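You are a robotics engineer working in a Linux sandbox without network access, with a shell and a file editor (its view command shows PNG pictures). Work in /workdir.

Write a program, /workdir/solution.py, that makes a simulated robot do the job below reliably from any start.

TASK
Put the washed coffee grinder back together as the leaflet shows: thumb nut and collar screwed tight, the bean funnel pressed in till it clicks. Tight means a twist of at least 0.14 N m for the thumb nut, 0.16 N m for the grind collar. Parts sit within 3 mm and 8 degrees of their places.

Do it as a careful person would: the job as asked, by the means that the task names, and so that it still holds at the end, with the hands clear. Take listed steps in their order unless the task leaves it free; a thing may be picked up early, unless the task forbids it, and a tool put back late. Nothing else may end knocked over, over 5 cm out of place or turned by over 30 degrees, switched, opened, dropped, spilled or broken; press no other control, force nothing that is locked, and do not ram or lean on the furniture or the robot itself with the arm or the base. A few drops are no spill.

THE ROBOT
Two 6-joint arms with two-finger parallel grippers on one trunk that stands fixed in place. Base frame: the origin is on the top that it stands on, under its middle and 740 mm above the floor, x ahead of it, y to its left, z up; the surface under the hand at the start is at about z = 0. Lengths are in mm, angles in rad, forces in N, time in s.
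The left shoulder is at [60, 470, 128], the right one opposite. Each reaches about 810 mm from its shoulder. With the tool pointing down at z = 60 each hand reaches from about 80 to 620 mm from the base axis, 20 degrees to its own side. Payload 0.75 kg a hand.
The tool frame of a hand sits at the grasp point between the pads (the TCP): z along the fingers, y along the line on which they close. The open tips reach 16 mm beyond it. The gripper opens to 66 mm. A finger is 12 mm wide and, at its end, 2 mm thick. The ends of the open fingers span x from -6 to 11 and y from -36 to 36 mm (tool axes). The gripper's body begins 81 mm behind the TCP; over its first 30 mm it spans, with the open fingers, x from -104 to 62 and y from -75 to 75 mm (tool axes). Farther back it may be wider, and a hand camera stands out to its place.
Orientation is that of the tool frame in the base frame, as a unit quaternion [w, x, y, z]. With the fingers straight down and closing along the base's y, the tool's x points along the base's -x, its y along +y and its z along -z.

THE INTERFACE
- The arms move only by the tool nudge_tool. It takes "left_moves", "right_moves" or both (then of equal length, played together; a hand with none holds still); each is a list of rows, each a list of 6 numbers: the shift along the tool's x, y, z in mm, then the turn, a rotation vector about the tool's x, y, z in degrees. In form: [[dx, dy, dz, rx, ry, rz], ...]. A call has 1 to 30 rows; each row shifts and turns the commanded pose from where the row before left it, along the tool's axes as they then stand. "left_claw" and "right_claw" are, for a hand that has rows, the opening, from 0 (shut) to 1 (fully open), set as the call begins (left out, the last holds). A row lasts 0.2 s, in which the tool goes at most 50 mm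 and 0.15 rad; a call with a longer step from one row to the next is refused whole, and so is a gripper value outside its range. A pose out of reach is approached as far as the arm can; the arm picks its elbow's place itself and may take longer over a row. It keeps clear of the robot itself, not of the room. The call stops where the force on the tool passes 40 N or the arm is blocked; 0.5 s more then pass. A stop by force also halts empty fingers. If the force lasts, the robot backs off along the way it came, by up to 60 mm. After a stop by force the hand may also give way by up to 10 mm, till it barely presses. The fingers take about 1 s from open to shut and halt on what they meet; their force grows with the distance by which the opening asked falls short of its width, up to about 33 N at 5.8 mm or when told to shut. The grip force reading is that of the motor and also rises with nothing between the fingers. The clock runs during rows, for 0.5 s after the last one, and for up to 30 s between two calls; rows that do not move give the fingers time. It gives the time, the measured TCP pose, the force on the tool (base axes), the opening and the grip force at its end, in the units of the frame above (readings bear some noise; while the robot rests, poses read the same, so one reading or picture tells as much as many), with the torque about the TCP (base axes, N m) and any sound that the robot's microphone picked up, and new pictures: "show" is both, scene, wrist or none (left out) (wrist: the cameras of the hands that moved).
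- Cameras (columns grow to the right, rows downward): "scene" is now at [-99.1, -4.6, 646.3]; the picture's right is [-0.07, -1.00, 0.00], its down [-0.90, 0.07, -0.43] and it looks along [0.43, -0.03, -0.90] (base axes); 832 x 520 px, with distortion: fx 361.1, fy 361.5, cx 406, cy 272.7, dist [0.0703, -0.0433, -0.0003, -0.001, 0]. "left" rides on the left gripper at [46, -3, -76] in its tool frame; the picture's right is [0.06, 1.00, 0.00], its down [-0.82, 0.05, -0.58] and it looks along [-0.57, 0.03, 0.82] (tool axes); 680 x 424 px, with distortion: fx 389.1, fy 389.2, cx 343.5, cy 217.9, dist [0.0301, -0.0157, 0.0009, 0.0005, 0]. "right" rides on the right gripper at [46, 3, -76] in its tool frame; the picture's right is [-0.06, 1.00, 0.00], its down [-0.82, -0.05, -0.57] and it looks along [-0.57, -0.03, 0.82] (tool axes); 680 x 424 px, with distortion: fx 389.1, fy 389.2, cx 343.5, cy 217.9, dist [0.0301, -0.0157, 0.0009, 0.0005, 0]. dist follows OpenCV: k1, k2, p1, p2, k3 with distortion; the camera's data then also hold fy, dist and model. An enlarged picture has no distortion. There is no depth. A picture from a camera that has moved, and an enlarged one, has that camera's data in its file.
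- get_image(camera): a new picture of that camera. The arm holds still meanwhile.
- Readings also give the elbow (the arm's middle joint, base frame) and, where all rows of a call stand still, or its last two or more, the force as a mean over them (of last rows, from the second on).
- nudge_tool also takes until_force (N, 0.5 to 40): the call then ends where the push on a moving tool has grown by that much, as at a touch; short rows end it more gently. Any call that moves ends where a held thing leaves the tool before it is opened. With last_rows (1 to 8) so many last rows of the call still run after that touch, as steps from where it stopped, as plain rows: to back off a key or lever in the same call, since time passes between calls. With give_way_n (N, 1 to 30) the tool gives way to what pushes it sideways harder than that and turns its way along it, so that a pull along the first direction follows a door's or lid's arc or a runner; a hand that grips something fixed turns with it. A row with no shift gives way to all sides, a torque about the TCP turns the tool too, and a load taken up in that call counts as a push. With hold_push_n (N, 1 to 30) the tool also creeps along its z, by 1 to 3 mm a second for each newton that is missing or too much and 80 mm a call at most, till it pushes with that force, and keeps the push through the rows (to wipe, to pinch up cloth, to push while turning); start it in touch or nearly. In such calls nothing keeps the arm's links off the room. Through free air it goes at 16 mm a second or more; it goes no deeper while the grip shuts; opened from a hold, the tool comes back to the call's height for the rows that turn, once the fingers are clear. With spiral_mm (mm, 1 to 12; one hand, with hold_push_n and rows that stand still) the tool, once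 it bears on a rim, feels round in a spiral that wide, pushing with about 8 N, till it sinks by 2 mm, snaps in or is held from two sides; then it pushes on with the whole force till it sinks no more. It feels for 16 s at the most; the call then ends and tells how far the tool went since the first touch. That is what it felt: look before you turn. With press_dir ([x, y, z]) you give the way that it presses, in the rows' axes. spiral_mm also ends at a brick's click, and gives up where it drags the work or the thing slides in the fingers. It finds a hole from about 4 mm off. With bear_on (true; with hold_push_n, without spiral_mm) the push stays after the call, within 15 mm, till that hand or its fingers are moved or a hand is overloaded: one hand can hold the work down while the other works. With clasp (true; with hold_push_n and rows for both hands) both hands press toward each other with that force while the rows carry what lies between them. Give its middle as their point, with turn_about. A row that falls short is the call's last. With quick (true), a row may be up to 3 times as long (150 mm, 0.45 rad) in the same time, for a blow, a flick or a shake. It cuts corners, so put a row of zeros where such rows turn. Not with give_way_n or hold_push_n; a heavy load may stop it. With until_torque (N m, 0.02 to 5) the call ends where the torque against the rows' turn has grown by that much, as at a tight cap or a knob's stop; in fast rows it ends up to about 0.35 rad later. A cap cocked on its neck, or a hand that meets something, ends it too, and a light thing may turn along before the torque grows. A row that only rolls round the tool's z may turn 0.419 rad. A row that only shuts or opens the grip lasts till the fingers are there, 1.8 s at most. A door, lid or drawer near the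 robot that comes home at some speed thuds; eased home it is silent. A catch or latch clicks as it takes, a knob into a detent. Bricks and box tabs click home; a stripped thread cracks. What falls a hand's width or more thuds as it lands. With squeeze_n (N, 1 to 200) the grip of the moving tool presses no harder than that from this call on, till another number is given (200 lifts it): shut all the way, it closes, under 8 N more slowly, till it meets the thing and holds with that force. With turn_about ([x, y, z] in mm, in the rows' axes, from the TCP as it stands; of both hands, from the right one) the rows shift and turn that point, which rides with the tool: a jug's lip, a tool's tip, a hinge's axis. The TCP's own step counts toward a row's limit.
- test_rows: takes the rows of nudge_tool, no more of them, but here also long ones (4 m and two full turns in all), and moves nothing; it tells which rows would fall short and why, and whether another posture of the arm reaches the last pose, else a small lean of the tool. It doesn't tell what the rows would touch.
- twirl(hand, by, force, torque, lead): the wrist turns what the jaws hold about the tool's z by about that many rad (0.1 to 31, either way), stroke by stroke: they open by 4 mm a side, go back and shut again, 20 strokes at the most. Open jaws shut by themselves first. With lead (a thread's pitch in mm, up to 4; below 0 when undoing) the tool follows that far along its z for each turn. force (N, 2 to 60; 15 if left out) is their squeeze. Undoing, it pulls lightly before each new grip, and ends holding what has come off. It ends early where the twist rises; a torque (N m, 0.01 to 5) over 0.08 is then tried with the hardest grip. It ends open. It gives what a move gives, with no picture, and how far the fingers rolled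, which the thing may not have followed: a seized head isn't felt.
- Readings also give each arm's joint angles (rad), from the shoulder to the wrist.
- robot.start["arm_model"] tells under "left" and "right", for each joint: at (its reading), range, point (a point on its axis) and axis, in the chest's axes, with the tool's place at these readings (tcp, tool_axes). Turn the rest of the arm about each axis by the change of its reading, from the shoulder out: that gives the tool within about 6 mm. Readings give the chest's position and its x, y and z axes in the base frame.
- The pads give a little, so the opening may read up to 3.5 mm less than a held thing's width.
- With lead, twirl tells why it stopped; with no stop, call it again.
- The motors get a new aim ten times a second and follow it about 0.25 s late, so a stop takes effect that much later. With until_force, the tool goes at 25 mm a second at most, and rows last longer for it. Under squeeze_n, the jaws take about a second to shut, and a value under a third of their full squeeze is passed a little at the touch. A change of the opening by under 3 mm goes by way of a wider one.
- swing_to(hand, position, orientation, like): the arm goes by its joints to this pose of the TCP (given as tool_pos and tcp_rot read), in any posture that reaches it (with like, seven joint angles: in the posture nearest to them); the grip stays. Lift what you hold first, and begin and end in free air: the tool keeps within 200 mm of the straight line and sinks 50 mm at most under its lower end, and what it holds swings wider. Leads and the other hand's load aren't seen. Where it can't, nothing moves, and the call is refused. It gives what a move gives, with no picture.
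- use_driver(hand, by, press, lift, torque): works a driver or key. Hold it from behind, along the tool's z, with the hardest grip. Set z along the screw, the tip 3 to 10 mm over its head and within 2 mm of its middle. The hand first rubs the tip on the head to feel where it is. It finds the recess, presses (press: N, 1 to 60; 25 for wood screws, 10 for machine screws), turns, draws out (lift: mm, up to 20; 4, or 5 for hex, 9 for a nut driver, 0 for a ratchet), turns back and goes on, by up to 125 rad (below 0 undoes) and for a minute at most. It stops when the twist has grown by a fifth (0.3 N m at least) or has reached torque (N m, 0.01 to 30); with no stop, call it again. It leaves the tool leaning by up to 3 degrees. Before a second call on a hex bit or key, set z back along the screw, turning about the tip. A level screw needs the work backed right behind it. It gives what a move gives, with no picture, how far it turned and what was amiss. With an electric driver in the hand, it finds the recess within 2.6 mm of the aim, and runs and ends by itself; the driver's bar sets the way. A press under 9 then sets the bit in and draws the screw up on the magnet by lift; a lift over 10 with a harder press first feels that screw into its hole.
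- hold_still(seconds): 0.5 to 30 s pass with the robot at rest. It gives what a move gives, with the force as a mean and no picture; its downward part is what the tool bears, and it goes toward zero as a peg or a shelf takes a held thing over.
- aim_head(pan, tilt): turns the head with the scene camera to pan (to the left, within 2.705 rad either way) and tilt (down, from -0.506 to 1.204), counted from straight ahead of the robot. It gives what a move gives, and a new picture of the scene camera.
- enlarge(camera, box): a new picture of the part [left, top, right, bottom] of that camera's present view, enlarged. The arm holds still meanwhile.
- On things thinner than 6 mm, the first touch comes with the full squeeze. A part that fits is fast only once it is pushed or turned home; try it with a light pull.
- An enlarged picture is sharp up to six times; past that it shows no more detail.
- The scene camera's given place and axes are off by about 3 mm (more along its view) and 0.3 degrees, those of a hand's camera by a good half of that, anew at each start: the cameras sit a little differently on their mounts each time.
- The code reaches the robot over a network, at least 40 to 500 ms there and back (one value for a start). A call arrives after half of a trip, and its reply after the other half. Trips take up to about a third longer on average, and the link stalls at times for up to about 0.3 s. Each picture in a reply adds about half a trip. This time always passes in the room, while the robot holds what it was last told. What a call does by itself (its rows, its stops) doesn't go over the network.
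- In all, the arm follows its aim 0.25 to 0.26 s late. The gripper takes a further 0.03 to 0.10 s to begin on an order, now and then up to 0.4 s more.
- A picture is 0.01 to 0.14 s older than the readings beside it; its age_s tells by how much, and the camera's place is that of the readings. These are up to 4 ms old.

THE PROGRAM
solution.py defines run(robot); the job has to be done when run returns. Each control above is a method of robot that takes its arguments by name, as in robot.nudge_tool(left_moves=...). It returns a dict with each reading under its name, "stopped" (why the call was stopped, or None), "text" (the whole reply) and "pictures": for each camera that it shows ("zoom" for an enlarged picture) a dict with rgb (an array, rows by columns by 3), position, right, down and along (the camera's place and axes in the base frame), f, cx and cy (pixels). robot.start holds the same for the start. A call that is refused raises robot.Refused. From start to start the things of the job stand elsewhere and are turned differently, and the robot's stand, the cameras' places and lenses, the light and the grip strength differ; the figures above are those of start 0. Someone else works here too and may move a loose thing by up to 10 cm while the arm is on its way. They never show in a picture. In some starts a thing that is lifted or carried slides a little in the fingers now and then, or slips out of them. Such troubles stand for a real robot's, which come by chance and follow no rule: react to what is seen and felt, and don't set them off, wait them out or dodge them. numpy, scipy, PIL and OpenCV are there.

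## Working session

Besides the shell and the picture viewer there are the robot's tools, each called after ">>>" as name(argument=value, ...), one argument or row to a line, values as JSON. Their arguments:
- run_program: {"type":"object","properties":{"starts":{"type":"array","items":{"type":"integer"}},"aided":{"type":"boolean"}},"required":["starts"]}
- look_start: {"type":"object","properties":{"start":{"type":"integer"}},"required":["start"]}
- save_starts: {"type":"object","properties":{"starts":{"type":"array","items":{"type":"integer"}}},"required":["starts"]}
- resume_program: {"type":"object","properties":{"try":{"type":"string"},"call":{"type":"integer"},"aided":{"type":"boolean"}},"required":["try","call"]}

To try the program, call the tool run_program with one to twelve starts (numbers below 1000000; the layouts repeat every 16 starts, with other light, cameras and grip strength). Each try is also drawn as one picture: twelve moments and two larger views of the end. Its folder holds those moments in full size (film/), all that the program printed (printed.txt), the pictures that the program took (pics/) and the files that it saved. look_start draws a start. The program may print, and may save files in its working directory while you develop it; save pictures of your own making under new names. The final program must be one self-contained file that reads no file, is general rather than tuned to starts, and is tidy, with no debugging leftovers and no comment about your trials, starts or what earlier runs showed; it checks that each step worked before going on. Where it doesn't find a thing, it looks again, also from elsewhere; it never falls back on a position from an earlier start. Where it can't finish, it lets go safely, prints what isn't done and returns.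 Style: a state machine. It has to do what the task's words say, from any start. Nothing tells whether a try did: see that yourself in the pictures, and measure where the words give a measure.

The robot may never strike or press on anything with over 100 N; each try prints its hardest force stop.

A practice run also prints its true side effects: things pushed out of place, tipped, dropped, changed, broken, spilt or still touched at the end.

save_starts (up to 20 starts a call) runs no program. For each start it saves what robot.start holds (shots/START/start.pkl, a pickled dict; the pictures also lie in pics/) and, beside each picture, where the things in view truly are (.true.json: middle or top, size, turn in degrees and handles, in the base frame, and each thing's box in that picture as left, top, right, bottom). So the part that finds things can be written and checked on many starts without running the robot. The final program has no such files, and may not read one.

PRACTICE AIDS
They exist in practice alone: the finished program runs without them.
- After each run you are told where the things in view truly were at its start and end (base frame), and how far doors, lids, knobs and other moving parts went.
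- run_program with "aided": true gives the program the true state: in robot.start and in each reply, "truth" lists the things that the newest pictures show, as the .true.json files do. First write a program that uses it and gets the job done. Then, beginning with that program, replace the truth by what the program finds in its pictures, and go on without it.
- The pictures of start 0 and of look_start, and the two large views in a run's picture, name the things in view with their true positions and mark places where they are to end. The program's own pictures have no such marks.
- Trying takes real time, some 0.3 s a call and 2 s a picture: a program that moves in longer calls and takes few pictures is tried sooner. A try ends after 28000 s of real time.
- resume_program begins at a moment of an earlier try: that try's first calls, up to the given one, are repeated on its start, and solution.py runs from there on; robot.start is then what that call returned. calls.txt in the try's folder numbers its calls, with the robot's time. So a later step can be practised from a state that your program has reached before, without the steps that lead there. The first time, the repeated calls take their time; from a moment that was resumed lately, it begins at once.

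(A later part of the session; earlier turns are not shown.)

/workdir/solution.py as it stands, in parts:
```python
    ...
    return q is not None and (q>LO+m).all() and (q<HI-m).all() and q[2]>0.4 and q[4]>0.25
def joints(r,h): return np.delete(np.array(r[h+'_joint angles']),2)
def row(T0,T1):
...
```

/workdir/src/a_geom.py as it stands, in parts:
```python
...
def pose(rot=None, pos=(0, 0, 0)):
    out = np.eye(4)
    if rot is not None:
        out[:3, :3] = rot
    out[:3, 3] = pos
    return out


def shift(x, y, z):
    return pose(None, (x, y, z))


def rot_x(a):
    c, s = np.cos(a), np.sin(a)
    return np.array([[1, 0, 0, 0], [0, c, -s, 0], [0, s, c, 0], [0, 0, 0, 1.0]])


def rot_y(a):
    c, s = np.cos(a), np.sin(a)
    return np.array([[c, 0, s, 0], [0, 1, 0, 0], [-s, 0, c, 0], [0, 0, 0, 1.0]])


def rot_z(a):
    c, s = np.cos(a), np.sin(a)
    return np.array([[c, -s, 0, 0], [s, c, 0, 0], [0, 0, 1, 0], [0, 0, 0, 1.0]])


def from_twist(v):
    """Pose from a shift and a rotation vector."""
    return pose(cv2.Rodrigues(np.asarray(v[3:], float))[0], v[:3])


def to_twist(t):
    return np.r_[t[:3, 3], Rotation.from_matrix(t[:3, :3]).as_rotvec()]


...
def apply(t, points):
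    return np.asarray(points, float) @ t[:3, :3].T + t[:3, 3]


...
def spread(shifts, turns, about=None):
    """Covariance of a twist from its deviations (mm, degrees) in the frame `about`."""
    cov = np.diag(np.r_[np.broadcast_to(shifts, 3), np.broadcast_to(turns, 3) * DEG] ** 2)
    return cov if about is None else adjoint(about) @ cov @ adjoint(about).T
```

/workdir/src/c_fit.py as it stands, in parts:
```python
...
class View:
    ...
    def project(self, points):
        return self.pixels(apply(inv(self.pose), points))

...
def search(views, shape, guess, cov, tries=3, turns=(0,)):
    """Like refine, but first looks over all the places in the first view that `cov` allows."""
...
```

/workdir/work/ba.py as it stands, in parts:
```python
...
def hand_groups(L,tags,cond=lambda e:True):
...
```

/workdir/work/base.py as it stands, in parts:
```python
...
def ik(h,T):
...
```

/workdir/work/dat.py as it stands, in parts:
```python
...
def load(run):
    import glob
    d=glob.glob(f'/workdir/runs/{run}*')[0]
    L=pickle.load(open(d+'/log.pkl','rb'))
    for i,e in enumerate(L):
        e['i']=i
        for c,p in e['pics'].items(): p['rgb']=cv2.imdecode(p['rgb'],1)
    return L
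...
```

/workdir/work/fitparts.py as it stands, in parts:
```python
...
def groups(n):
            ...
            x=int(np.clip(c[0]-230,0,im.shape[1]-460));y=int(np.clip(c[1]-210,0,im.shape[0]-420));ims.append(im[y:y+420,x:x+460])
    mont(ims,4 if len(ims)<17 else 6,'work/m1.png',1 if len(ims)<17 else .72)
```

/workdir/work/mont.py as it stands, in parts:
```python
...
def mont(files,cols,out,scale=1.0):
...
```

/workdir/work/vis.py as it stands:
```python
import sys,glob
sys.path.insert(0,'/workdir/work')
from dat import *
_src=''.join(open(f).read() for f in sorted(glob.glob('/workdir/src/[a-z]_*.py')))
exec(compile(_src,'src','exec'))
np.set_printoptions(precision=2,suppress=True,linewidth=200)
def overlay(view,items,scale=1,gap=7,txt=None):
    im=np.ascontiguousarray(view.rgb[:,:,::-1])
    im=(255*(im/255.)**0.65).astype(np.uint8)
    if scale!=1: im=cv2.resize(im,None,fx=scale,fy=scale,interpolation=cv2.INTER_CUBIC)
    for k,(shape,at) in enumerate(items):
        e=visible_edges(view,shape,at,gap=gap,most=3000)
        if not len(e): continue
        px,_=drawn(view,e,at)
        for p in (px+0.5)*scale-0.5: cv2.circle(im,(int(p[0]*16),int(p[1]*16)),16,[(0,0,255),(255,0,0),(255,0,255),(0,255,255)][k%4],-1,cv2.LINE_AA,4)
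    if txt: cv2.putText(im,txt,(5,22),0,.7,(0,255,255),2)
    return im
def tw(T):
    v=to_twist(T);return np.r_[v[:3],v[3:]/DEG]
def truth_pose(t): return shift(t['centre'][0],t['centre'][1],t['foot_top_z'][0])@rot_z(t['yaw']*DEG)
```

View /workdir/work/m1.png

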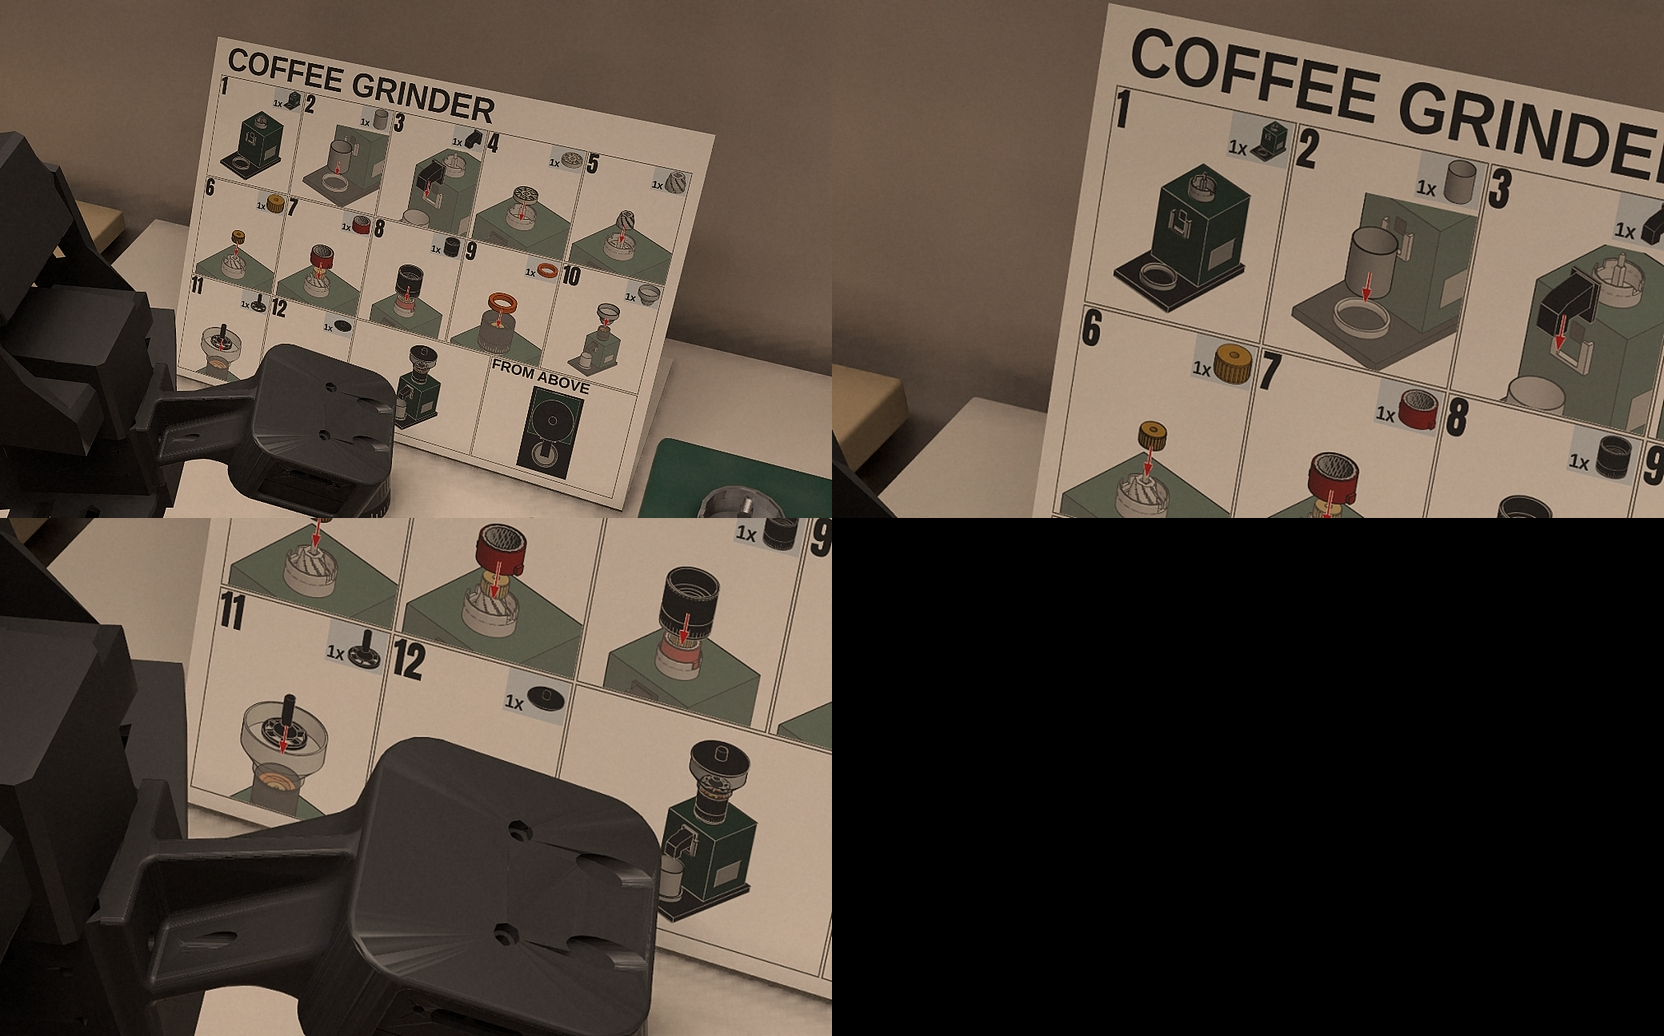

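```bash
cd /workdir; cat work/ba.py; cat > work/chk1.py <<'E'
from ba import *
NAMES={'cup':'dosing cup','chute':'grounds chute','wheel':'sweeper wheel','cone':'cone burr','nut':'thumb nut','ring':'ring burr','collar':'grind collar','seal':'silicone seal','funnel':'bean funnel','guard':'finger guard','lid':'funnel lid'}
from fitparts import groups
ims=[]
for k,n in NAMES.items():
    G=groups(n)
    for g in G[:3]:
        f=search(g['views'],SHAPES[k],g['guess'],g['cov'],tries=4)
        print(k,round(f.support,2),f.count)
        im=overlay(g['views'][0],[(SHAPES[k],f.pose)],gap=12);c=g['views'][0].project(apply(f.pose,[0,0,15]))
        x=int(np.clip(c[0]-210,0,im.shape[1]-420));y=int(np.clip(c[1]-200,0,im.shape[0]-400));ims.append(im[y:y+400,x:x+420])
mont(ims,7,'work/m1.png',.62)
E
cd work; sed -i "s#'work/m1.png'#'/workdir/work/m1.png'#" chk1.py; python chk1.py | tr '\n' ';'
```

```text
from vis import *
def bundle(make,P,free,groups,reaches=(10,8,6,4,3,2,2,1.5),psig=3.,verbose=True):
    """groups: list of dict(views=[...], pose=T, guess=T, cov=6x6)"""
    P=dict(P);P0=dict(P);n=len(free)
    for reach in reaches:
        shape=make(P);alts=[(make({**P,k:P[k]+0.02}),make({**P,k:P[k]-0.02})) for k in free]
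        J=[];D=[];S=[];N=n+6*len(groups)
        for gi,g in enumerate(groups):
            for v in g['views']:
                at=g['pose'];local=inv(v.pose)@at;eye=inv(local)[:3,3]
                step=max(0.5,6*norm(eye-g.get('mid',[0,0,0]))/v.focal[0])*1.0037
                E=shape.edges(eye,step)
                m=v.sees(apply(at,E[:,:3]))&~shape.hides(E[:,:3],eye)&(np.abs((unit(eye-E[:,:3])*E[:,3:]).sum(1))<0.97)
                if m.sum()<3: continue
                px,nn=drawn(v,E[m],at);d,s=nearest_edges(v,px,nn,reach)
                j=np.zeros((m.sum(),N));j[:,n+6*gi:n+6*gi+6]=pixel_jacobian(v,E[m],at,nn)
                for k,al in enumerate(alts):
                    for a,sg in zip(al,(1,-1)):
                        E2=a.edges(eye,step)
                        if len(E2)==len(E) and np.abs(E2[:,:3]-E[:,:3]).max()<0.3:
                            j[:,k]=((drawn(v,E2[m],at)[0]-px)*nn).sum(1)/0.02*sg;break
                J.append(j);D.append(d);S.append(s)
        J=np.vstack(J);D=np.concatenate(D);S=np.concatenate(S)
        H0=np.zeros((N,N));away=np.zeros(N)
        H0[:n,:n]=np.eye(n)/psig**2;away[:n]=[P[k]-P0[k] for k in free]
        for gi,g in enumerate(groups):
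            sl=slice(n+6*gi,n+6*gi+6);H0[sl,sl]=inv(g['cov']);away[sl]=to_twist(inv(g['guess'])@g['pose'])
        x=np.zeros(N)
        for sc in reach*np.array([1,.6,.4,.3,.3]):
            w=S/(1+((D-J@x)/sc)**2)**2/(2+.5*reach**2)
            H=H0+J.T@(J*w[:,None]);x=np.linalg.solve(H,J.T@(w*D)-H0@away)
        for k,dx in zip(free,x): P[k]+=dx
        for gi,g in enumerate(groups): g['pose']=g['pose']@from_twist(x[n+6*gi:n+6*gi+6])
    sd=np.sqrt(np.diag(inv(H)))
    if verbose: print('support %.2f'%((S*np.exp(-((D-J@x)/1.3)**2)).mean()),', '.join(f'{k}={P[k]:.2f}({s:.2f})' for k,s in zip(free,sd)))
    return P
def finger_cover(gap):
    out=[]
    for s in (-1,1):
        y=gap/2
        out.append(Block([(-8,s*(y-1.5),18),(13,s*(y-1.5),18),(13,s*(y+5),18),(-8,s*(y+5),18)],[(-32,s*(y-1.5),-60),(32,s*(y-1.5),-60),(32,s*(y+32),-60),(-32,s*(y+32),-60)],drawn=False))
    return Group(*out)
def q2T(r,h):
    q=r[h+'_tcp_rot'];return pose(Rotation.from_quat([q[1],q[2],q[3],q[0]]).as_matrix(),r[h+'_tool_pos'])
def hand_groups(L,tags,cond=lambda e:True):
    G=[]
    for e in L:
        for c,p in e['pics'].items():
            cam=c if c!='zoom' else e['k']['camera']
            if cam=='scene' : continue
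            if e['tag'] not in tags or not cond(e): continue
            v=View(p);T=q2T(e['state'],cam)
            v.blockers=[Group((finger_cover(e['state'][cam+'_finger_gap']),T))]
            if c=='zoom' and G and G[-1]['i']>=e['i']-1 : G[-1]['views'].append(v);G[-1]['i']=e['i']
            else: G.append(dict(views=[v],tcp=T,i=e['i'],hand=cam,e=e))
    return G
cup 0.77 305;cup 0.78 393;chute 0.72 182;chute 0.78 269;chute 0.75 254;wheel 0.94 218;wheel 0.93 446;wheel 0.5 454;cone 0.6 92;cone 0.5 147;nut 0.5 86;nut 0.8 129;nut 0.84 128;ring 0.73 175;ring 0.7 331;ring 0.8 324;collar 0.79 337;collar 0.67 440;collar 0.66 301;seal 0.98 179;seal 0.91 322;seal 0.92 324;funnel 0.6 700;funnel 0.62 700;funnel 0.6 700;guard 0.72 356;guard 0.71 557;lid 0.62 298;lid 0.79 310;lid 0.69 342;
```

View /workdir/work/m1.png

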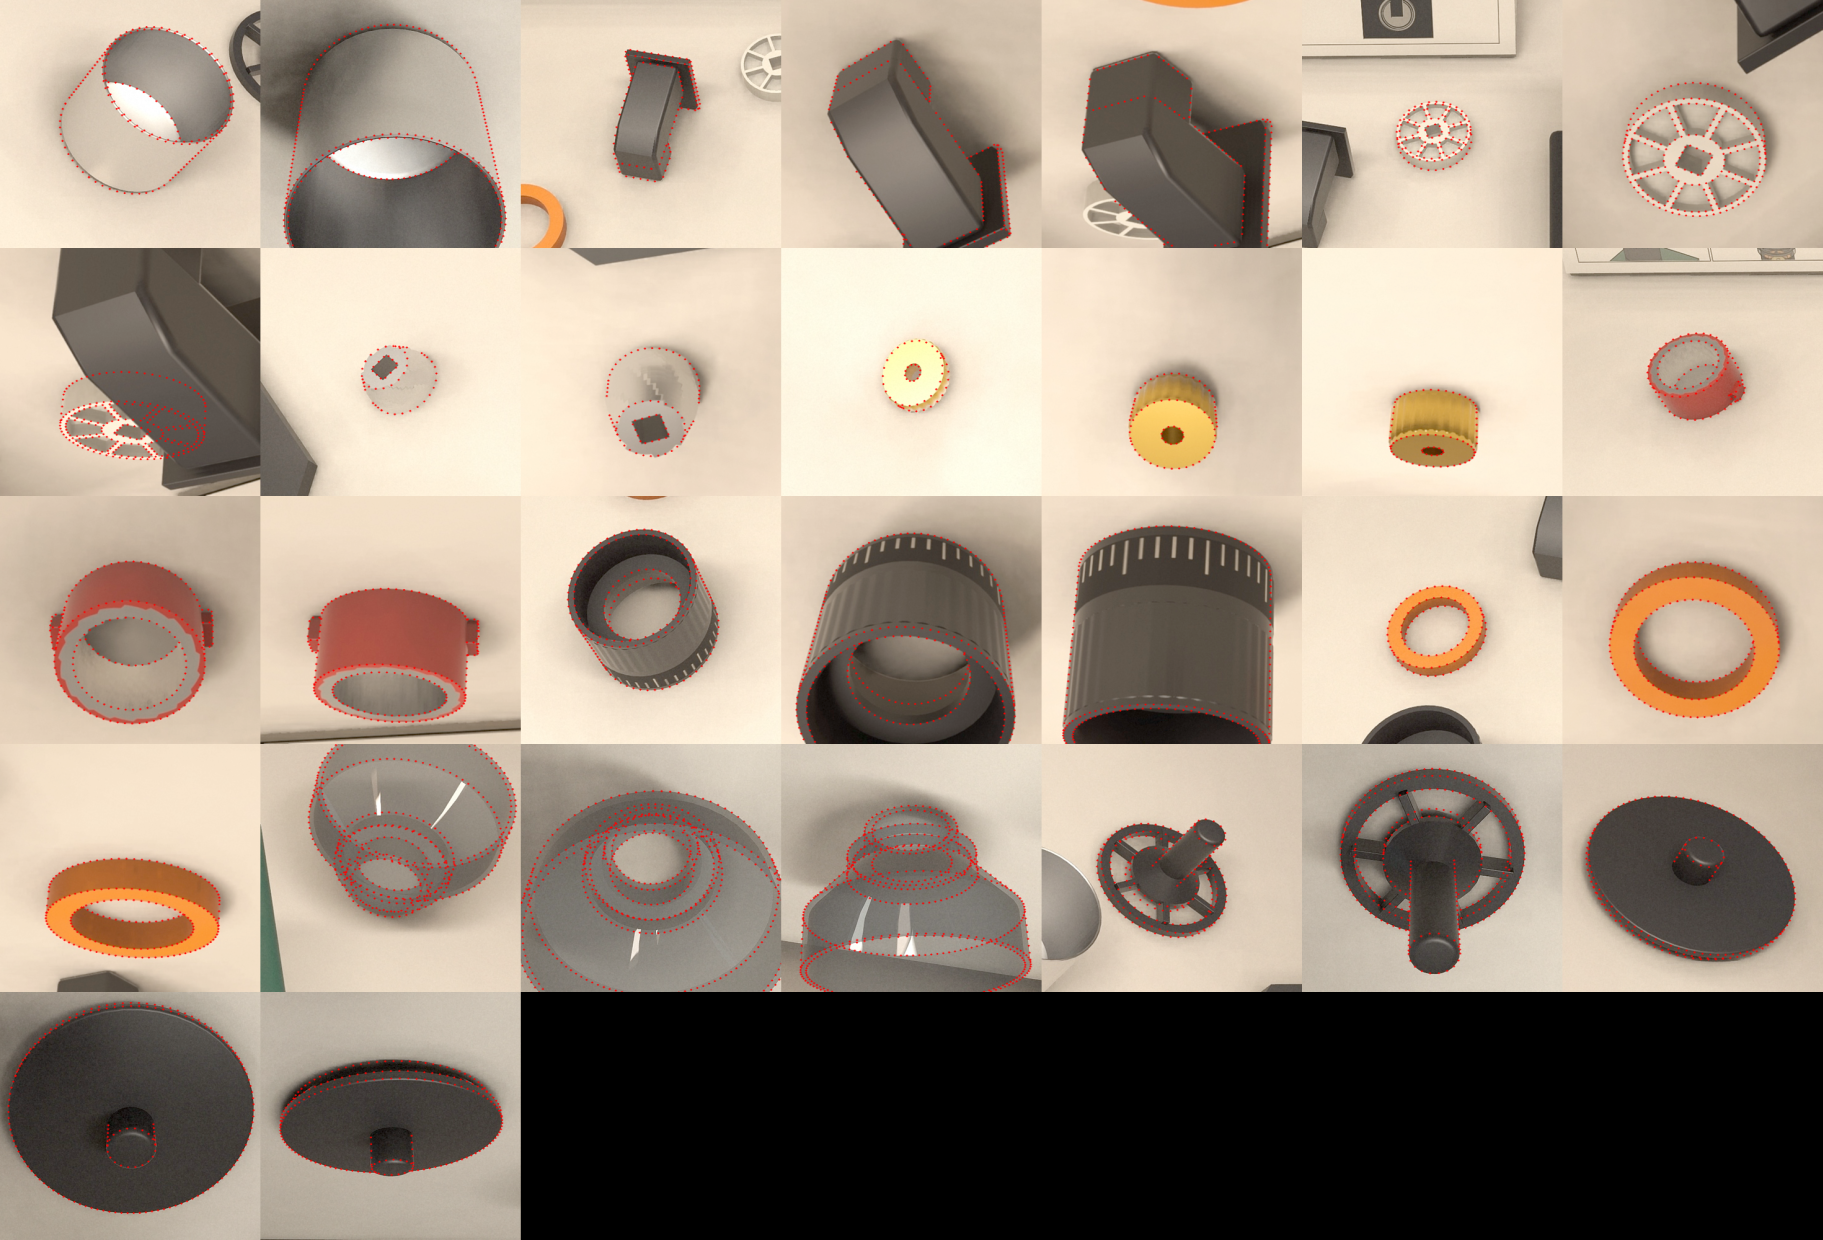

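```bash
cd /workdir/work; cat > an4.py <<'E'
from ba import *
import base as bs
for run in ('004_start11','004_start9'):
  try: L=load(run)
  except Exception as e: print(run,e);continue
  t=[t for t in L[0]['r']['truth'] if t['name']=='grinder body'][0];B=shift(t['centre'][0],t['centre'][1],0)
  for g in hand_groups(L,['body']):
    h=g['hand'];M=g['tcp']
    f=search(g['views'][:1],BODY,B,spread(5,2.,inv(B)@M),tries=5)
    T=B@inv(f.pose)@M
    q=bs.ik(h,M);q2=bs.ik(h,T)
    print(h,g['i'],'%.2f'%f.support,'q',q,'dq',np.round((q2-q)*1e3) if q2 is not None else None,'C',tw(inv(M)@T))
E
python an4.py; python - <<'E'
import pickle,numpy as np
for s in range(16):
    d=pickle.load(open(f'/workdir/shots/{s}/start.pkl','rb'))
    print(s,d['chest position'],d['chest axes'][0],d['arm_model']['left']['point'][1],d['left_tool_pos'],d['head pan, tilt'],d['pictures']['scene']['position'],d['pictures']['scene']['f'],d['pictures']['left']['f'],d['pictures']['left']['rgb'].shape)
E
```

```text
left 21 0.74 q [ 1.13  0.26  1.27 -0.02  1.29  0.01] dq [-30. -17.  11.  55.   8. -38.] C [ 3.58  4.48 -5.44  2.5   0.04 -0.36]
left 23 0.69 q [ 1.13 -0.07  1.9  -0.03  0.64  0.01] dq [-32. -20.  13.  68.  10. -49.] C [ 3.2   6.51 -5.71  1.15  0.13 -1.77]
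left 25 0.57 q [ 0.93  0.37  1.02  0.18  1.54 -0.73] dq [-25.  -4.  -8.  47.  17. -24.] C [ 1.91  0.69 -6.6   1.8  -1.6   0.11]
left 27 0.68 q [ 1.26  0.23  1.23 -0.03  1.6   0.12] dq [-31. -14.   3.  52.  14. -36.] C [ 4.    3.82 -5.08  2.79  0.47  0.44]
left 29 0.72 q [ 0.95 -0.06  1.75  0.23  1.15 -0.68] dq [-39. -10.   1.  61.  20. -49.] C [ 2.63  2.01 -6.65  2.04 -1.63 -0.54]
right 86 0.81 q [ 1.02  0.25  1.2  -0.    1.69  0.  ] dq [ -3.  -0.  -3.  -8.  11. -10.] C [ 1.77 -3.04 -0.95  0.47  0.46 -0.33]
right 88 0.80 q [ 1.02 -0.12  1.72 -0.    1.2   0.  ] dq [ -5.  -2.  -1.  -5.   9. -14.] C [ 1.53 -2.86 -1.09  0.36  0.34 -0.64]
right 90 0.82 q [ 1.01 -0.44  2.22 -0.    0.67 -0.  ] dq [ -6.  -2.  -1.   4.   8. -23.] C [ 0.97 -1.72 -0.76  0.09  0.33 -0.88]
right 92 0.80 q [ 1.17  0.19  1.22 -0.08  1.66  0.85] dq [-3. -5.  2. -6.  8. -8.] C [-0.17 -3.49 -1.8   0.43 -0.09 -0.29]
right 94 0.79 q [ 0.78 -0.02  1.55  0.2   1.41 -0.75] dq [ -5.   1.  -2.  -8.  10. -15.] C [ 3.3  -1.76 -0.69  0.04  0.67 -0.63]
right 96 0.86 q [ 1.34  0.14  1.34 -0.01  1.66  1.13] dq [ -2.  -5.  -2.  -6.  11. -10.] C [-0.71 -3.19 -2.69  0.36 -0.21 -0.42]
right 98 0.78 q [ 1.18 -0.16  1.69 -0.02  1.52  0.17] dq [ -5.  -6.   1.  -7.   9. -13.] C [ 2.05 -3.44 -1.47  0.45  0.19 -0.47]
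right 100 0.80 q [ 0.79 -0.46  2.1   0.25  1.18 -0.69] dq [ -8.   1.  -3.  -6.  13. -19.] C [ 2.91 -1.58 -0.96  0.    0.68 -0.83]
004_start9 [Errno 2] No such file or directory: '/workdir/runs/004_start9/log.pkl'
0 [-0.0, -0.1, 128.0] [1.0, 0.0004, 0.0] [60.0, 470.0, 0.0] [275.0, 87.9, 308.5] [-0.075, 1.129] [-99.1  -4.6 646.3] 361.1 389.1 (424, 680, 3)
1 [0.1, -0.1, 127.8] [1.0, 0.0, 0.0] [60.0, 470.0, 0.0] [305.5, 178.1, 309.3] [0.08, 0.955] [-87.8   5.9 658. ] 439.6 389.1 (424, 680, 3)
2 [-0.1, -0.1, 128.0] [1.0, 0.0004, 0.0] [60.0, 470.0, 0.0] [286.2, 208.3, 310.5] [0.159, 1.045] [-94.   10.5 651.7] 436.9 389.1 (424, 680, 3)
3 [0.0, 0.1, 128.0] [1.0, 0.0004, 0.0] [60.0, 470.0, 0.0] [272.3, 95.2, 308.8] [0.129, 1.049] [-94.1   8.5 651.5] 360.0 389.1 (424, 680, 3)
4 [0.0, 0.2, 128.0] [1.0, 0.0004, 0.0] [60.0, 470.0, 0.0] [266.3, 112.0, 309.4] [0.161, 0.904] [-85.7  12.1 661.7] 430.6 389.1 (424, 680, 3)
5 [0.0, -0.0, 127.9] [1.0, 0.0, 0.0] [60.0, 470.0, 0.0] [282.4, 213.0, 309.7] [-0.044, 0.991] [-89.9  -3.  655.4] 372.4 389.1 (424, 680, 3)
6 [0.1, 0.1, 128.0] [1.0, 0.0004, 0.0] [60.0, 470.0, 0.0] [269.9, 102.7, 309.2] [-0.173, 0.974] [-89.8 -12.3 656.6] 439.6 389.1 (424, 680, 3)
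7 [0.1, 0.0, 128.0] [1.0, 0.0, 0.0] [60.0, 470.0, 0.0] [265.1, 114.5, 309.3] [-0.155, 1.014] [-92.  -10.6 653.9] 407.9 389.1 (424, 680, 3)
8 [-0.0, -0.0, 128.1] [1.0, 0.0004, 0.0] [60.0, 470.0, 0.0] [280.2, 70.0, 308.8] [-0.08, 0.949] [-87.4  -5.9 658.5] 416.7 389.1 (424, 680, 3)
9 [0.1, 0.0, 128.0] [1.0, 0.0, 0.0] [60.0, 470.0, 0.0] [292.9, 298.8, 336.9] [0.009, 0.942] [-8.690e+01  6.000e-01  6.589e+02] 433.1 389.1 (424, 680, 3)
10 [-0.2, -0.1, 127.9] [1.0, 0.0, 0.0] [60.0, 470.0, 0.0] [289.5, 203.2, 309.9] [0.124, 1.08] [-96.1   7.9 649.3] 433.9 389.1 (424, 680, 3)
11 [-0.1, -0.0, 128.1] [1.0, 0.0004, 0.0] [60.0, 470.0, 0.0] [396.7, 470.7, 304.6] [-0.204, 1.051] [-95.  -13.5 651.4] 377.2 389.1 (424, 680, 3)
12 [0.1, -0.1, 128.0] [1.0, 0.0004, 0.0] [60.0, 470.0, 0.0] [300.4, 470.7, 325.2] [-0.187, 1.035] [-93.8 -12.5 652.4] 397.8 389.1 (424, 680, 3)
13 [-0.0, 0.0, 128.1] [1.0, 0.0, 0.0] [60.0, 470.0, 0.0] [397.0, 470.4, 305.1] [-0.066, 1.037] [-92.9  -4.4 652.2] 412.7 389.1 (424, 680, 3)
14 [0.0, 0.1, 127.9] [1.0, 0.0004, 0.0] [60.0, 470.0, 0.0] [254.3, 137.0, 309.3] [0.0, 0.93] [-86.2   0.  659.8] 401.3 389.1 (424, 680, 3)
15 [-0.2, 0.1, 127.9] [1.0, 0.0004, 0.0] [60.0, 470.0, 0.0] [283.4, 59.0, 308.6] [-0.115, 1.044] [-93.5  -7.7 651.8] 408.7 389.1 (424, 680, 3)
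```

```bash
cd /workdir; cat > src/e_belief.py <<'E'
# ---------------------------------------------------------------- what is known, and how well

def nudged(value, step):
    return value @ from_twist(step) if value.ndim == 2 else value + step


class Belief:
    """Named estimates (poses, or offsets of six joints) with one common covariance."""

    def __init__(self):
        self.values, self.slots, self.cov = {}, {}, np.zeros((0, 0))
        self.used = set()

    def __getitem__(self, name):
        self.used.add(name)
        return self.values[name]

    def put(self, name, value, cov):
        if name not in self.slots:
            self.slots[name] = slice(len(self.cov), len(self.cov) + 6)
            self.cov = np.pad(self.cov, (0, 6))
        slot = self.slots[name]
        self.cov[slot] = self.cov[:, slot] = 0
        self.values[name], self.cov[slot, slot] = value, cov

    def loosen(self, name, cov):
        self.cov[self.slots[name], self.slots[name]] += cov

    def slope(self, measure):
        """The pose that `measure` gives, and how it changes with every estimate."""
        self.used = set()
        at = measure()
        back, slope = inv(at), np.zeros((6, len(self.cov)))
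        for name in list(self.used):
            kept = self.values[name]
            for k, step in enumerate(np.eye(6) * 1e-4):
                self.values[name] = nudged(kept, step)
                change = (back @ measure()) / 1e-4
                slope[:, self.slots[name].start + k] = change[[0, 1, 2, 2, 0, 1], [3, 3, 3, 1, 2, 0]]
            self.values[name] = kept
        return at, slope

    def scatter(self, measure):
        slope = self.slope(measure)[1]
        return slope @ self.cov @ slope.T

    def derive(self, name, measure, cov):
        """Replaces an estimate by a pose made from others, whose errors it shares."""
        at, slope = self.slope(measure)
        cross, slot = slope @ self.cov, self.slots[name]
        self.cov[slot], self.cov[:, slot] = cross, cross.T
        self.values[name], self.cov[slot, slot] = at, cross @ slope.T + cov

    def learn(self, measure, found, before, after):
        """Takes in that `measure` was found at a pose, which narrowed `before` to `after`."""
        kept, step = dict(self.values), np.zeros(len(self.cov))
        noise = before - self.scatter(measure)
        for _ in range(3):
            at, slope = self.slope(measure)
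            total = slope @ self.cov @ slope.T + noise
            gain = self.cov @ slope.T @ inv(total)
            step = gain @ (to_twist(inv(at) @ found) + slope @ step)
            self.values = {name: nudged(kept[name], step[slot]) for name, slot in self.slots.items()}
        left = inv(inv(total) + inv(after) - inv(before))
        self.cov -= gain @ (total - left) @ gain.T
        self.cov = (self.cov + self.cov.T) / 2


E
cat > src/f_arm.py <<'E'
# ---------------------------------------------------------------- the arms
# Joints: waist, shoulder, elbow, forearm roll, wrist pitch, wrist roll.

UPPER_ARM, UPPER_BEND = np.hypot(59.55, 300), np.arctan2(59.55, 300)
FOREARM, HAND_LENGTH, FULL_GAP = 300.0, 199.7, 66.0
LAST_LINK = pose([[0, 0, 1], [0, 1, 0], [-1, 0, 0]], (HAND_LENGTH, 0, 0))
JOINT_LOW = np.array([-2.9, -1.6, 0.52, -1.6, 0.25, -2.95])
JOINT_HIGH = np.array([2.9, 1.12, 2.95, 1.6, 2.12, 2.95])
STICTION = np.array([2.5, 12, 10, 3, 5, 4]) * 1e-3
OFFSET_SPREAD = np.array([30, 20, 20, 50, 50, 50]) * 1e-3
OFFSET_DRIFT = np.array([2, 3, 3, 4, 4, 4]) * 1e-3


class Arm:
    """Kinematics of one arm, its last readings and the joint angles it is told to hold."""

    def __init__(self, side, start):
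        self.side, self.sign = side, -1.0 if side == "left" else 1.0
        chest = pose(np.transpose(start["chest axes"]), start["chest position"])
        self.shoulder = apply(chest, start["arm_model"][side]["point"][1])
        self.read(start)
        self.aim = self.joints.copy()
        self.sag = np.zeros(6)
        self.opening = self.gap

    def links(self, q):
        """The elbow's place and the tool's pose at these joint angles."""
        turn = rot_z(self.sign * q[0])
        lean = q[1] + UPPER_BEND
        elbow = self.shoulder + apply(turn, UPPER_ARM * np.array([np.sin(lean), 0, np.cos(lean)]))
        wrist = shift(*elbow) @ turn @ rot_y(q[1] + q[2] - PI / 2) @ shift(FOREARM, 0, 0)
        return elbow, wrist @ rot_x(self.sign * q[3]) @ rot_y(q[4]) @ rot_x(self.sign * q[5]) @ LAST_LINK

    def forward(self, q):
        return self.links(q)[1]

    def inverse(self, tool):
        """Joint angles for a tool pose; the elbow stays straight where it is out of reach."""
        wrist = tool[:3, 3] - HAND_LENGTH * tool[:3, 2] - self.shoulder
        heading = np.arctan2(wrist[1], wrist[0])
        cosine = (wrist @ wrist - UPPER_ARM ** 2 - FOREARM ** 2) / (2 * UPPER_ARM * FOREARM)
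        bend = np.arccos(np.clip(cosine, -1, 1))
        rise = (np.arctan2(wrist[2], np.hypot(wrist[0], wrist[1]))
                + np.arctan2(FOREARM * np.sin(bend), UPPER_ARM + FOREARM * np.cos(bend)))
        m = (rot_z(heading) @ rot_y(bend - rise))[:3, :3].T @ tool[:3, :3] @ LAST_LINK[:3, :3].T
        return np.array([self.sign * heading, PI / 2 - rise - UPPER_BEND, bend + UPPER_BEND,
                         self.sign * np.arctan2(m[1, 0], -m[2, 0]), np.arccos(np.clip(m[0, 0], -1, 1)),
                         self.sign * np.arctan2(m[0, 1], m[0, 2])])

    def jacobian(self, q):
        """Twists of the tool, in its own frame, for each joint."""
        back = inv(self.forward(q))
        return np.transpose([to_twist(back @ self.forward(q + d)) for d in np.eye(6) * 1e-5]) / 1e-5

    def heading(self, point):
        return np.arctan2(point[1] - self.shoulder[1], point[0] - self.shoulder[0])

    def read(self, reply):
        """Takes a reply's readings; the tool's place makes the rounded joint angles finer."""
        q = np.delete(np.array(reply[self.side + "_joint angles"], float), 2)
        tool = pose(Rotation.from_quat(np.roll(reply[self.side + "_tcp_rot"], -1)).as_matrix(),
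                    reply[self.side + "_tool_pos"])
        scale = np.repeat([0.08, 7e-4], 3)
        jac = self.jacobian(q) / scale[:, None]
        miss = to_twist(inv(self.forward(q)) @ tool) / scale
        self.joints = q + np.linalg.solve(jac.T @ jac + np.eye(6) / 6e-4 ** 2, jac.T @ miss)
        self.gap = reply[self.side + "_finger_gap"]

    def rows(self, aims, pace):
        """Rows of nudge_tool that take the command through these joint angles."""
        rows = []
        for aim in aims:
            reach = np.abs(aim - self.aim) @ [600, 600, 500, 200, 200, 0]
            step = to_twist(inv(self.forward(self.aim)) @ self.forward(aim))
            count = int(max(norm(step[:3]) / pace, norm(step[3:]) / 0.12, reach / 110)) + 1
            while True:
                poses = [self.forward(q) for q in np.linspace(self.aim, aim, count + 1)]
                steps = np.array([to_twist(inv(a) @ b) for a, b in zip(poses, poses[1:])])
                if norm(steps[:, :3], axis=1).max() < 48 and norm(steps[:, 3:], axis=1).max() < 0.14:
                    break
                count += 1
            rows += np.c_[steps[:, :3], steps[:, 3:] / DEG].tolist()
            self.aim = aim
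        return rows


def in_range(q, spare=0.0):
    return bool((q > JOINT_LOW + spare).all() and (q < JOINT_HIGH - spare).all())


def downward(yaw, lean=0.0):
    """Tool pointing down, leaning toward `yaw`, with its camera on the side away from `yaw`."""
    return rot_z(yaw) @ rot_y(-lean) @ np.diag([-1.0, 1, -1, 1])


E
cat > work/x1.py <<'E'
np.set_printoptions(precision=2,suppress=True,linewidth=200)
def run(robot):
    arms={s:Arm(s,robot.start) for s in ('left','right')}
    STILL=[0.]*6
    def play(a,aims,pace=40,tail=0,**k):
        rows=a.rows(aims,pace)+[STILL]*tail
        while rows:
            r=robot.nudge_tool(**{a.side+'_moves':rows[:30]},**k);rows=rows[30:]
            if r['stopped'] or any('reach' in x for x in r): print('STOP',r['text'])
        a.read(r);return r
    def go(a,path,pace=40,tail=2,relax=True):
        aims=[];last=a.joints;push=np.zeros(6)
        for q in path:
            d=q-last;push=np.clip(d/1e-3,-1,1)*STICTION
            aims+=[last+a.sag+push+d*min(1,.004/(np.abs(d).max()+1e-9)),q+a.sag+push] if np.abs(d).max()>.004 else [q+a.sag+push]
            last=q
        before=a.joints
        edge=aims[-1]
        if relax: aims+=[edge]*3+[path[-1]+a.sag];tail=0
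        play(a,aims,pace,tail)
        moved=(np.abs(a.joints-before)>3e-3)&(np.abs(push)>.99*STICTION)&((a.joints-before)*push>0)
        a.sag=np.where(moved,edge-push-a.joints,a.sag)
    def err(a,T): return (a.forward(a.joints)[:3,3]-T[:3,3])
    rng=np.random.default_rng(int(abs(robot.start['left_tool_pos'][0])*10))
    for s,a in arms.items():
        go(a,[a.inverse(shift(260,-520*a.sign,300)@downward(-.2*a.sign))])
    for s,a in arms.items():
        for trial in range(7):
            P=np.array([rng.uniform(260,380),rng.uniform(-60,60),rng.uniform(215,260)])
            lean=rng.uniform(.2,.4)
            T=shift(*P)@downward(a.heading(P)+rng.uniform(-.3,.3),lean)
            if not in_range(a.inverse(shift(0,0,30)@T)): print('skip');continue
            relax=trial%2==0
            go(a,[a.inverse(shift(0,0,30)@T)],relax=relax)
            print(s,trial,'relax',relax,'travel',err(a,shift(0,0,30)@T),'sag',a.sag*1e3)
            go(a,[a.inverse(shift(0,0,z)@T) for z in (20,10,0)],pace=6,relax=relax)
            print('  down',err(a,T),'dq',(a.joints-a.inverse(T))*1e3)
            for it in range(3):
                J=a.forward(a.joints)[:3,:3]@a.jacobian(a.joints)[:3]
                d=np.zeros(6);d[3:5]=-np.linalg.solve(J[:2,3:5],err(a,T)[:2])
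                q0=a.joints
                if trial%4<2: go(a,[q0+d],pace=6,relax=relax)
                else:
                    b=np.array([0,0,0,.012,.012,0])
                    go(a,[q0+d-b,q0+d-b*1.1,q0+d-b*.5,q0+d],pace=6,relax=relax) 
                    if it==0: pass
                print('  trim',err(a,T),'want',d[3:5]*1e3,'got',(a.joints-q0)*1e3)
            T=a.forward(a.joints)
            for k in range(3):
                T=shift(0,0,-4)@T;q0=a.joints
                go(a,[a.inverse(T)],pace=3,relax=relax)
                print('  step',err(a,T),'want',(a.inverse(T)-q0)*1e3,'got',(a.joints-q0)*1e3)
                T=a.forward(a.joints)
            robot.hold_still(seconds=2);r=robot.hold_still(seconds=.5);a.read(r);print('  creep',err(a,T))
        go(a,[a.inverse(shift(260,-520*a.sign,300)@downward(-.2*a.sign))])
    a=arms['left']
    r=robot.test_rows(left_moves=[[0,0,100,0,0,0],[-500,0,0,0,0,0]]);print(r)
    r=robot.test_rows(left_moves=[[0,0,100,0,0,0],[200,0,0,0,0,0]]);print(r)
    r=robot.test_rows(left_moves=[[0,0,100,0,0,0]]);print(r)
E
cat src/[a-z]_*.py work/x1.py > solution.py; python -c "
import pickle;exec(open('solution.py').read())
s=pickle.load(open('shots/0/start.pkl','rb'))
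for h in ('left','right'):
    a=Arm(h,s);print(a.joints,a.forward(a.joints)[:3,3],s[h+'_tool_pos'],a.inverse(a.forward(a.joints))-a.joints)
"
```

```text
[ 1.06  0.39  0.75 -0.    2.02  1.05] [275.03  87.83 308.52] [275.0, 87.9, 308.5] [ 0. -0.  0.  0.  0.  0.]
[1.04 0.18 1.06 0.   1.91 1.04] [ 257.93 -129.04  309.51] [257.9, -129.0, 309.5] [ 0. -0. -0. -0.  0.  0.]
```

>>> run_program(
  starts=[0,5],
)

```text
start 0: the program ran to its end; ended at 201 s after 87 calls; force stops 0; side effects: none; picture: runs/006_start0/film.png
truly, at the start (base frame, mm): dosing cup middle [71.0, 110.0, 31.0], turned 31.0 degrees; grounds chute middle [210.0, 274.0, 22.0], turned 54.0 degrees; sweeper wheel middle [120.0, -42.0, 5.0], turned -66.0 degrees; cone burr middle [430.0, 129.0, 11.0], turned -90.0 degrees; ring burr middle [529.0, -30.0, 12.0], turned -173.0 degrees; silicone seal middle [293.0, 287.0, 5.0], turned 9.0 degrees; finger guard middle [167.0, -240.0, 28.0], turned 32.0 degrees; funnel lid middle [367.0, -463.0, 16.0], turned -5.0 degrees; thumb nut middle [106.0, 323.0, 7.0], turned 71.0 degrees; grind collar middle [424.0, 274.0, 27.0], turned 142.0 degrees; bean funnel middle [398.0, -214.0, 40.0], turned 129.0 degrees; grinder body middle [325.0, -10.0, 99.0], turned -90.0 degrees; leaflet middle [588.0, 276.0, 133.0], turned -92.0 degrees
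truly, at the end (base frame, mm): dosing cup middle [71.0, 110.0, 31.0], turned 31.0 degrees; grounds chute middle [210.0, 274.0, 22.0], turned 54.0 degrees; sweeper wheel middle [120.0, -42.0, 5.0], turned -66.0 degrees; cone burr middle [430.0, 129.0, 11.0], turned -90.0 degrees; ring burr middle [529.0, -30.0, 12.0], turned -173.0 degrees; silicone seal middle [293.0, 287.0, 5.0], turned 9.0 degrees; finger guard middle [167.0, -240.0, 28.0], turned 32.0 degrees; funnel lid middle [367.0, -463.0, 16.0], turned -5.0 degrees; thumb nut middle [106.0, 323.0, 7.0], turned 71.0 degrees; grind collar middle [424.0, 274.0, 27.0], turned 142.0 degrees; bean funnel middle [398.0, -214.0, 40.0], turned 129.0 degrees
 2.05  -1.98  12.63  -0.48 -15.25   8.19]
  trim [-0.4  -0.47 -0.33] want [-4.71  2.76] got [-0.27 -0.28 -8.46 -3.74 13.4  -0.81]
  trim [0.51 1.52 1.13] want [-0.45 -3.26] got [ -0.82  -0.69  -0.5    3.88 -11.58  -4.21]
  trim [0.89 1.18 1.81] want [-2.11  8.45] got [-0.41  0.03 -2.49 -1.59  2.78 -3.46]
  step [1.6  1.29 0.8 ] want [  0.    -1.03  14.88   0.45 -13.79  -1.45] got [ -0.54  -0.82  14.3   -1.46 -23.49  -0.74]
  step [-0.08  0.1  -1.49] want [  0.    -0.81  14.56   0.47 -13.68  -1.43] got [  0.71  -1.11  19.97  -0.64 -19.13  -0.51]
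  step [-0.17 -0.26  1.92] want [  0.    -0.52  14.11   0.49 -13.53  -1.42] got [-0.1  -0.4   7.16  0.52 -5.21 -5.66]
  creep [-0.24 -0.28 -0.13]
skip
skip
right 6 relax True travel [ 1.16 -2.55  5.19] sag [ 2.49 -2.61  2.04 -0.01 -5.46 -4.43]
  down [-1.23  1.76 -7.06] dq [ 2.94  8.4   7.89  2.22 -6.2  -1.34]
  trim [-0.62  0.7  -2.69] want [-10.52   3.85] got [  1.27   0.43 -15.76  -9.55  15.76   3.8 ]
  trim [0.26 2.36 0.89] want [-4.69  1.15] got [ 0.6  -0.63 -8.07 -0.32 -3.87 -1.79]
  trim [0.76 1.59 3.78] want [-6.14 11.14] got [ 0.44 -0.05 -9.74 -5.75  9.45 -4.31]
  step [1.14 2.16 0.21] want [  0.    -2.4   17.32   0.14 -14.91  -0.62] got [ -0.08  -1.27  17.57   2.23 -27.52  -4.97]
  step [-0.4   1.03  3.26] want [  0.    -2.07  16.76   0.17 -14.68  -0.65] got [-0.06 -0.82  4.85  5.07 -7.62 -7.92]
  step [-0.63  0.86 -2.15] want [  0.    -1.99  16.63   0.19 -14.62  -0.73] got [  1.26  -1.25  22.63   1.92 -21.14  -5.89]
  creep [ 0.01 -0.19  0.27]
{'stopped': None, 'text': 'left hand would fall short: row 2 (row 2: the arm is stretched; short by 164.0 mm and 0.0 rad; no clear posture reaches the last pose from here)', 'left hand would fall short': 'row 2 (row 2: the arm is stretched; short by 164.0 mm and 0.0 rad; no clear posture reaches the last pose from here)', 'pictures': {}}
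{'stopped': None, 'text': "left hand would fall short: row 2 (row 2: the arm can't take that pose from this posture; short by 10.0 mm and 0.0 rad; no clear posture reaches the last pose from here; it does with the tool turned by [0.262, 0.052, 0.0] rad about the base axes)", 'left hand would fall short': "row 2 (row 2: the arm can't take that pose from this posture; short by 10.0 mm and 0.0 rad; no clear posture reaches the last pose from here; it does with the tool turned by [0.262, 0.052, 0.0] rad about the base axes)", 'pictures': {}}
{'stopped': None, 'text': 'every row is in reach', 'every row is in reach': '', 'pictures': {}}

start 5: the program ran to its end; ended at 267 s after 127 calls; force stops 0; side effects: none; picture: runs/006_start5/film.png
truly, at the start (base frame, mm): dosing cup middle [237.0, -198.0, 31.0], turned 173.0 degrees; grounds chute middle [62.0, 93.0, 22.0], turned -110.0 degrees; sweeper wheel middle [386.0, 349.0, 5.0], turned 84.0 degrees; cone burr middle [231.0, 163.0, 11.0], turned -90.0 degrees; ring burr middle [273.0, 360.0, 12.0], turned -95.0 degrees; silicone seal middle [264.0, 436.0, 5.0], turned -64.0 degrees; finger guard middle [167.0, -294.0, 28.0], turned -40.0 degrees; funnel lid middle [413.0, -288.0, 16.0], turned 124.0 degrees; thumb nut middle [136.0, 358.0, 7.0], turned 17.0 degrees; grind collar middle [289.0, 241.0, 27.0], turned 92.0 degrees; bean funnel middle [358.0, -116.0, 40.0], turned -89.0 degrees; grinder body middle [275.0, 40.0, 99.0], turned -90.0 degrees; leaflet middle [533.0, 333.0, 133.0], turned -89.0 degrees
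truly, at the end (base frame, mm): dosing cup middle [237.0, -198.0, 31.0], turned 173.0 degrees; grounds chute middle [62.0, 93.0, 22.0], turned -110.0 degrees; sweeper wheel middle [386.0, 349.0, 5.0], turned 84.0 degrees; cone burr middle [231.0, 163.0, 11.0], turned -90.0 degrees; ring burr middle [273.0, 360.0, 12.0], turned -95.0 degrees; silicone seal middle [264.0, 436.0, 5.0], turned -64.0 degrees; finger guard middle [167.0, -294.0, 28.0], turned -40.0 degrees; funnel lid middle [413.0, -288.0, 16.0], turned 124.0 degrees; thumb nut middle [136.0, 358.0, 7.0], turned 17.0 degrees; grind collar middle [289.0, 241.0, 27.0], turned 92.0 degrees; bean funnel middle [358.0, -116.0, 40.0], turned -89.0 degrees; leaflet middle [533.0, 333.0, 133.0], turned -89.0 degrees
69 12.76 -9.39  3.43  9.61  2.8 ]
  trim [ 0.33  0.45 -4.18] want [-1.64  4.36] got [-0.   -0.83  1.32 -1.9  -0.05  0.04]
  trim [-0.07  0.38 -4.18] want [0.29 2.94] got [-0.23 -0.2   0.14  2.21  1.16 -0.09]
  trim [-0.17  0.18 -3.85] want [-1.29  1.57] got [-0.02 -1.04  0.63 -0.01  0.19  0.  ]
  step [0.02 0.59 1.45] want [  0.    -2.12  16.84   0.16 -14.7   -0.78] got [ -0.08  -4.02  16.34   1.85 -17.96   0.3 ]
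  step [-0.46 -0.81 -0.22] want [  0.    -1.87  16.41   0.18 -14.53  -0.8 ] got [ -0.35  -4.87  21.71   1.12 -15.45  -0.16]
  step [0.15 0.13 0.25] want [  0.    -1.54  15.86   0.19 -14.3   -0.8 ] got [ -0.03  -1.37  14.93  -0.02 -14.41  -0.31]
  creep [-0.16 -0.25  0.41]
right 6 relax True travel [ 1.69 -1.37  1.16] sag [  1.45 -16.45  -3.86  14.17  -2.82   2.97]
  down [-1.54  0.09  0.86] dq [ 1.62  1.19 -5.66  2.75  8.3  -3.76]
  trim [-0.84  2.13  1.8 ] want [-7.1  -3.47] got [  1.11  -0.49   0.4   -1.2  -11.97  -1.12]
  trim [-0.48  1.05  1.11] want [-8.88  7.92] got [ 1.6   0.2   0.94 -8.5   3.68  0.46]
  trim [-1.93  0.7   0.58] want [-4.66  3.7 ] got [ 2.96 -0.27  1.05 -2.26  4.38  2.38]
  step [-0.49  0.78 -0.59] want [  0.    -3.06  18.3   -0.04 -15.24   0.24] got [  0.17  -1.26  17.39   3.56 -15.85   0.1 ]
  step [-0.95  0.51 -1.7 ] want [  0.    -2.73  17.76  -0.03 -15.02   0.18] got [  0.76  -0.8   19.64   3.43 -15.31   1.38]
  step [-0.27  0.82 -0.64] want [  0.    -2.37  17.15  -0.03 -14.78   0.13] got [  0.54  -0.92  17.22   1.7  -17.18   1.47]
  creep [-0.17  0.34  0.43]
{'stopped': None, 'text': 'left hand would fall short: row 2 (row 2: the arm is stretched; short by 164.0 mm and 0.0 rad; no clear posture reaches the last pose from here)', 'left hand would fall short': 'row 2 (row 2: the arm is stretched; short by 164.0 mm and 0.0 rad; no clear posture reaches the last pose from here)', 'pictures': {}}
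{'stopped': None, 'text': "left hand would fall short: row 2 (row 2: the arm can't take that pose from this posture; short by 8.0 mm and 0.0 rad; no clear posture reaches the last pose from here; it does with the tool turned by [0.262, 0.052, 0.0] rad about the base axes)", 'left hand would fall short': "row 2 (row 2: the arm can't take that pose from this posture; short by 8.0 mm and 0.0 rad; no clear posture reaches the last pose from here; it does with the tool turned by [0.262, 0.052, 0.0] rad about the base axes)", 'pictures': {}}
{'stopped': None, 'text': 'every row is in reach', 'every row is in reach': '', 'pictures': {}}
```

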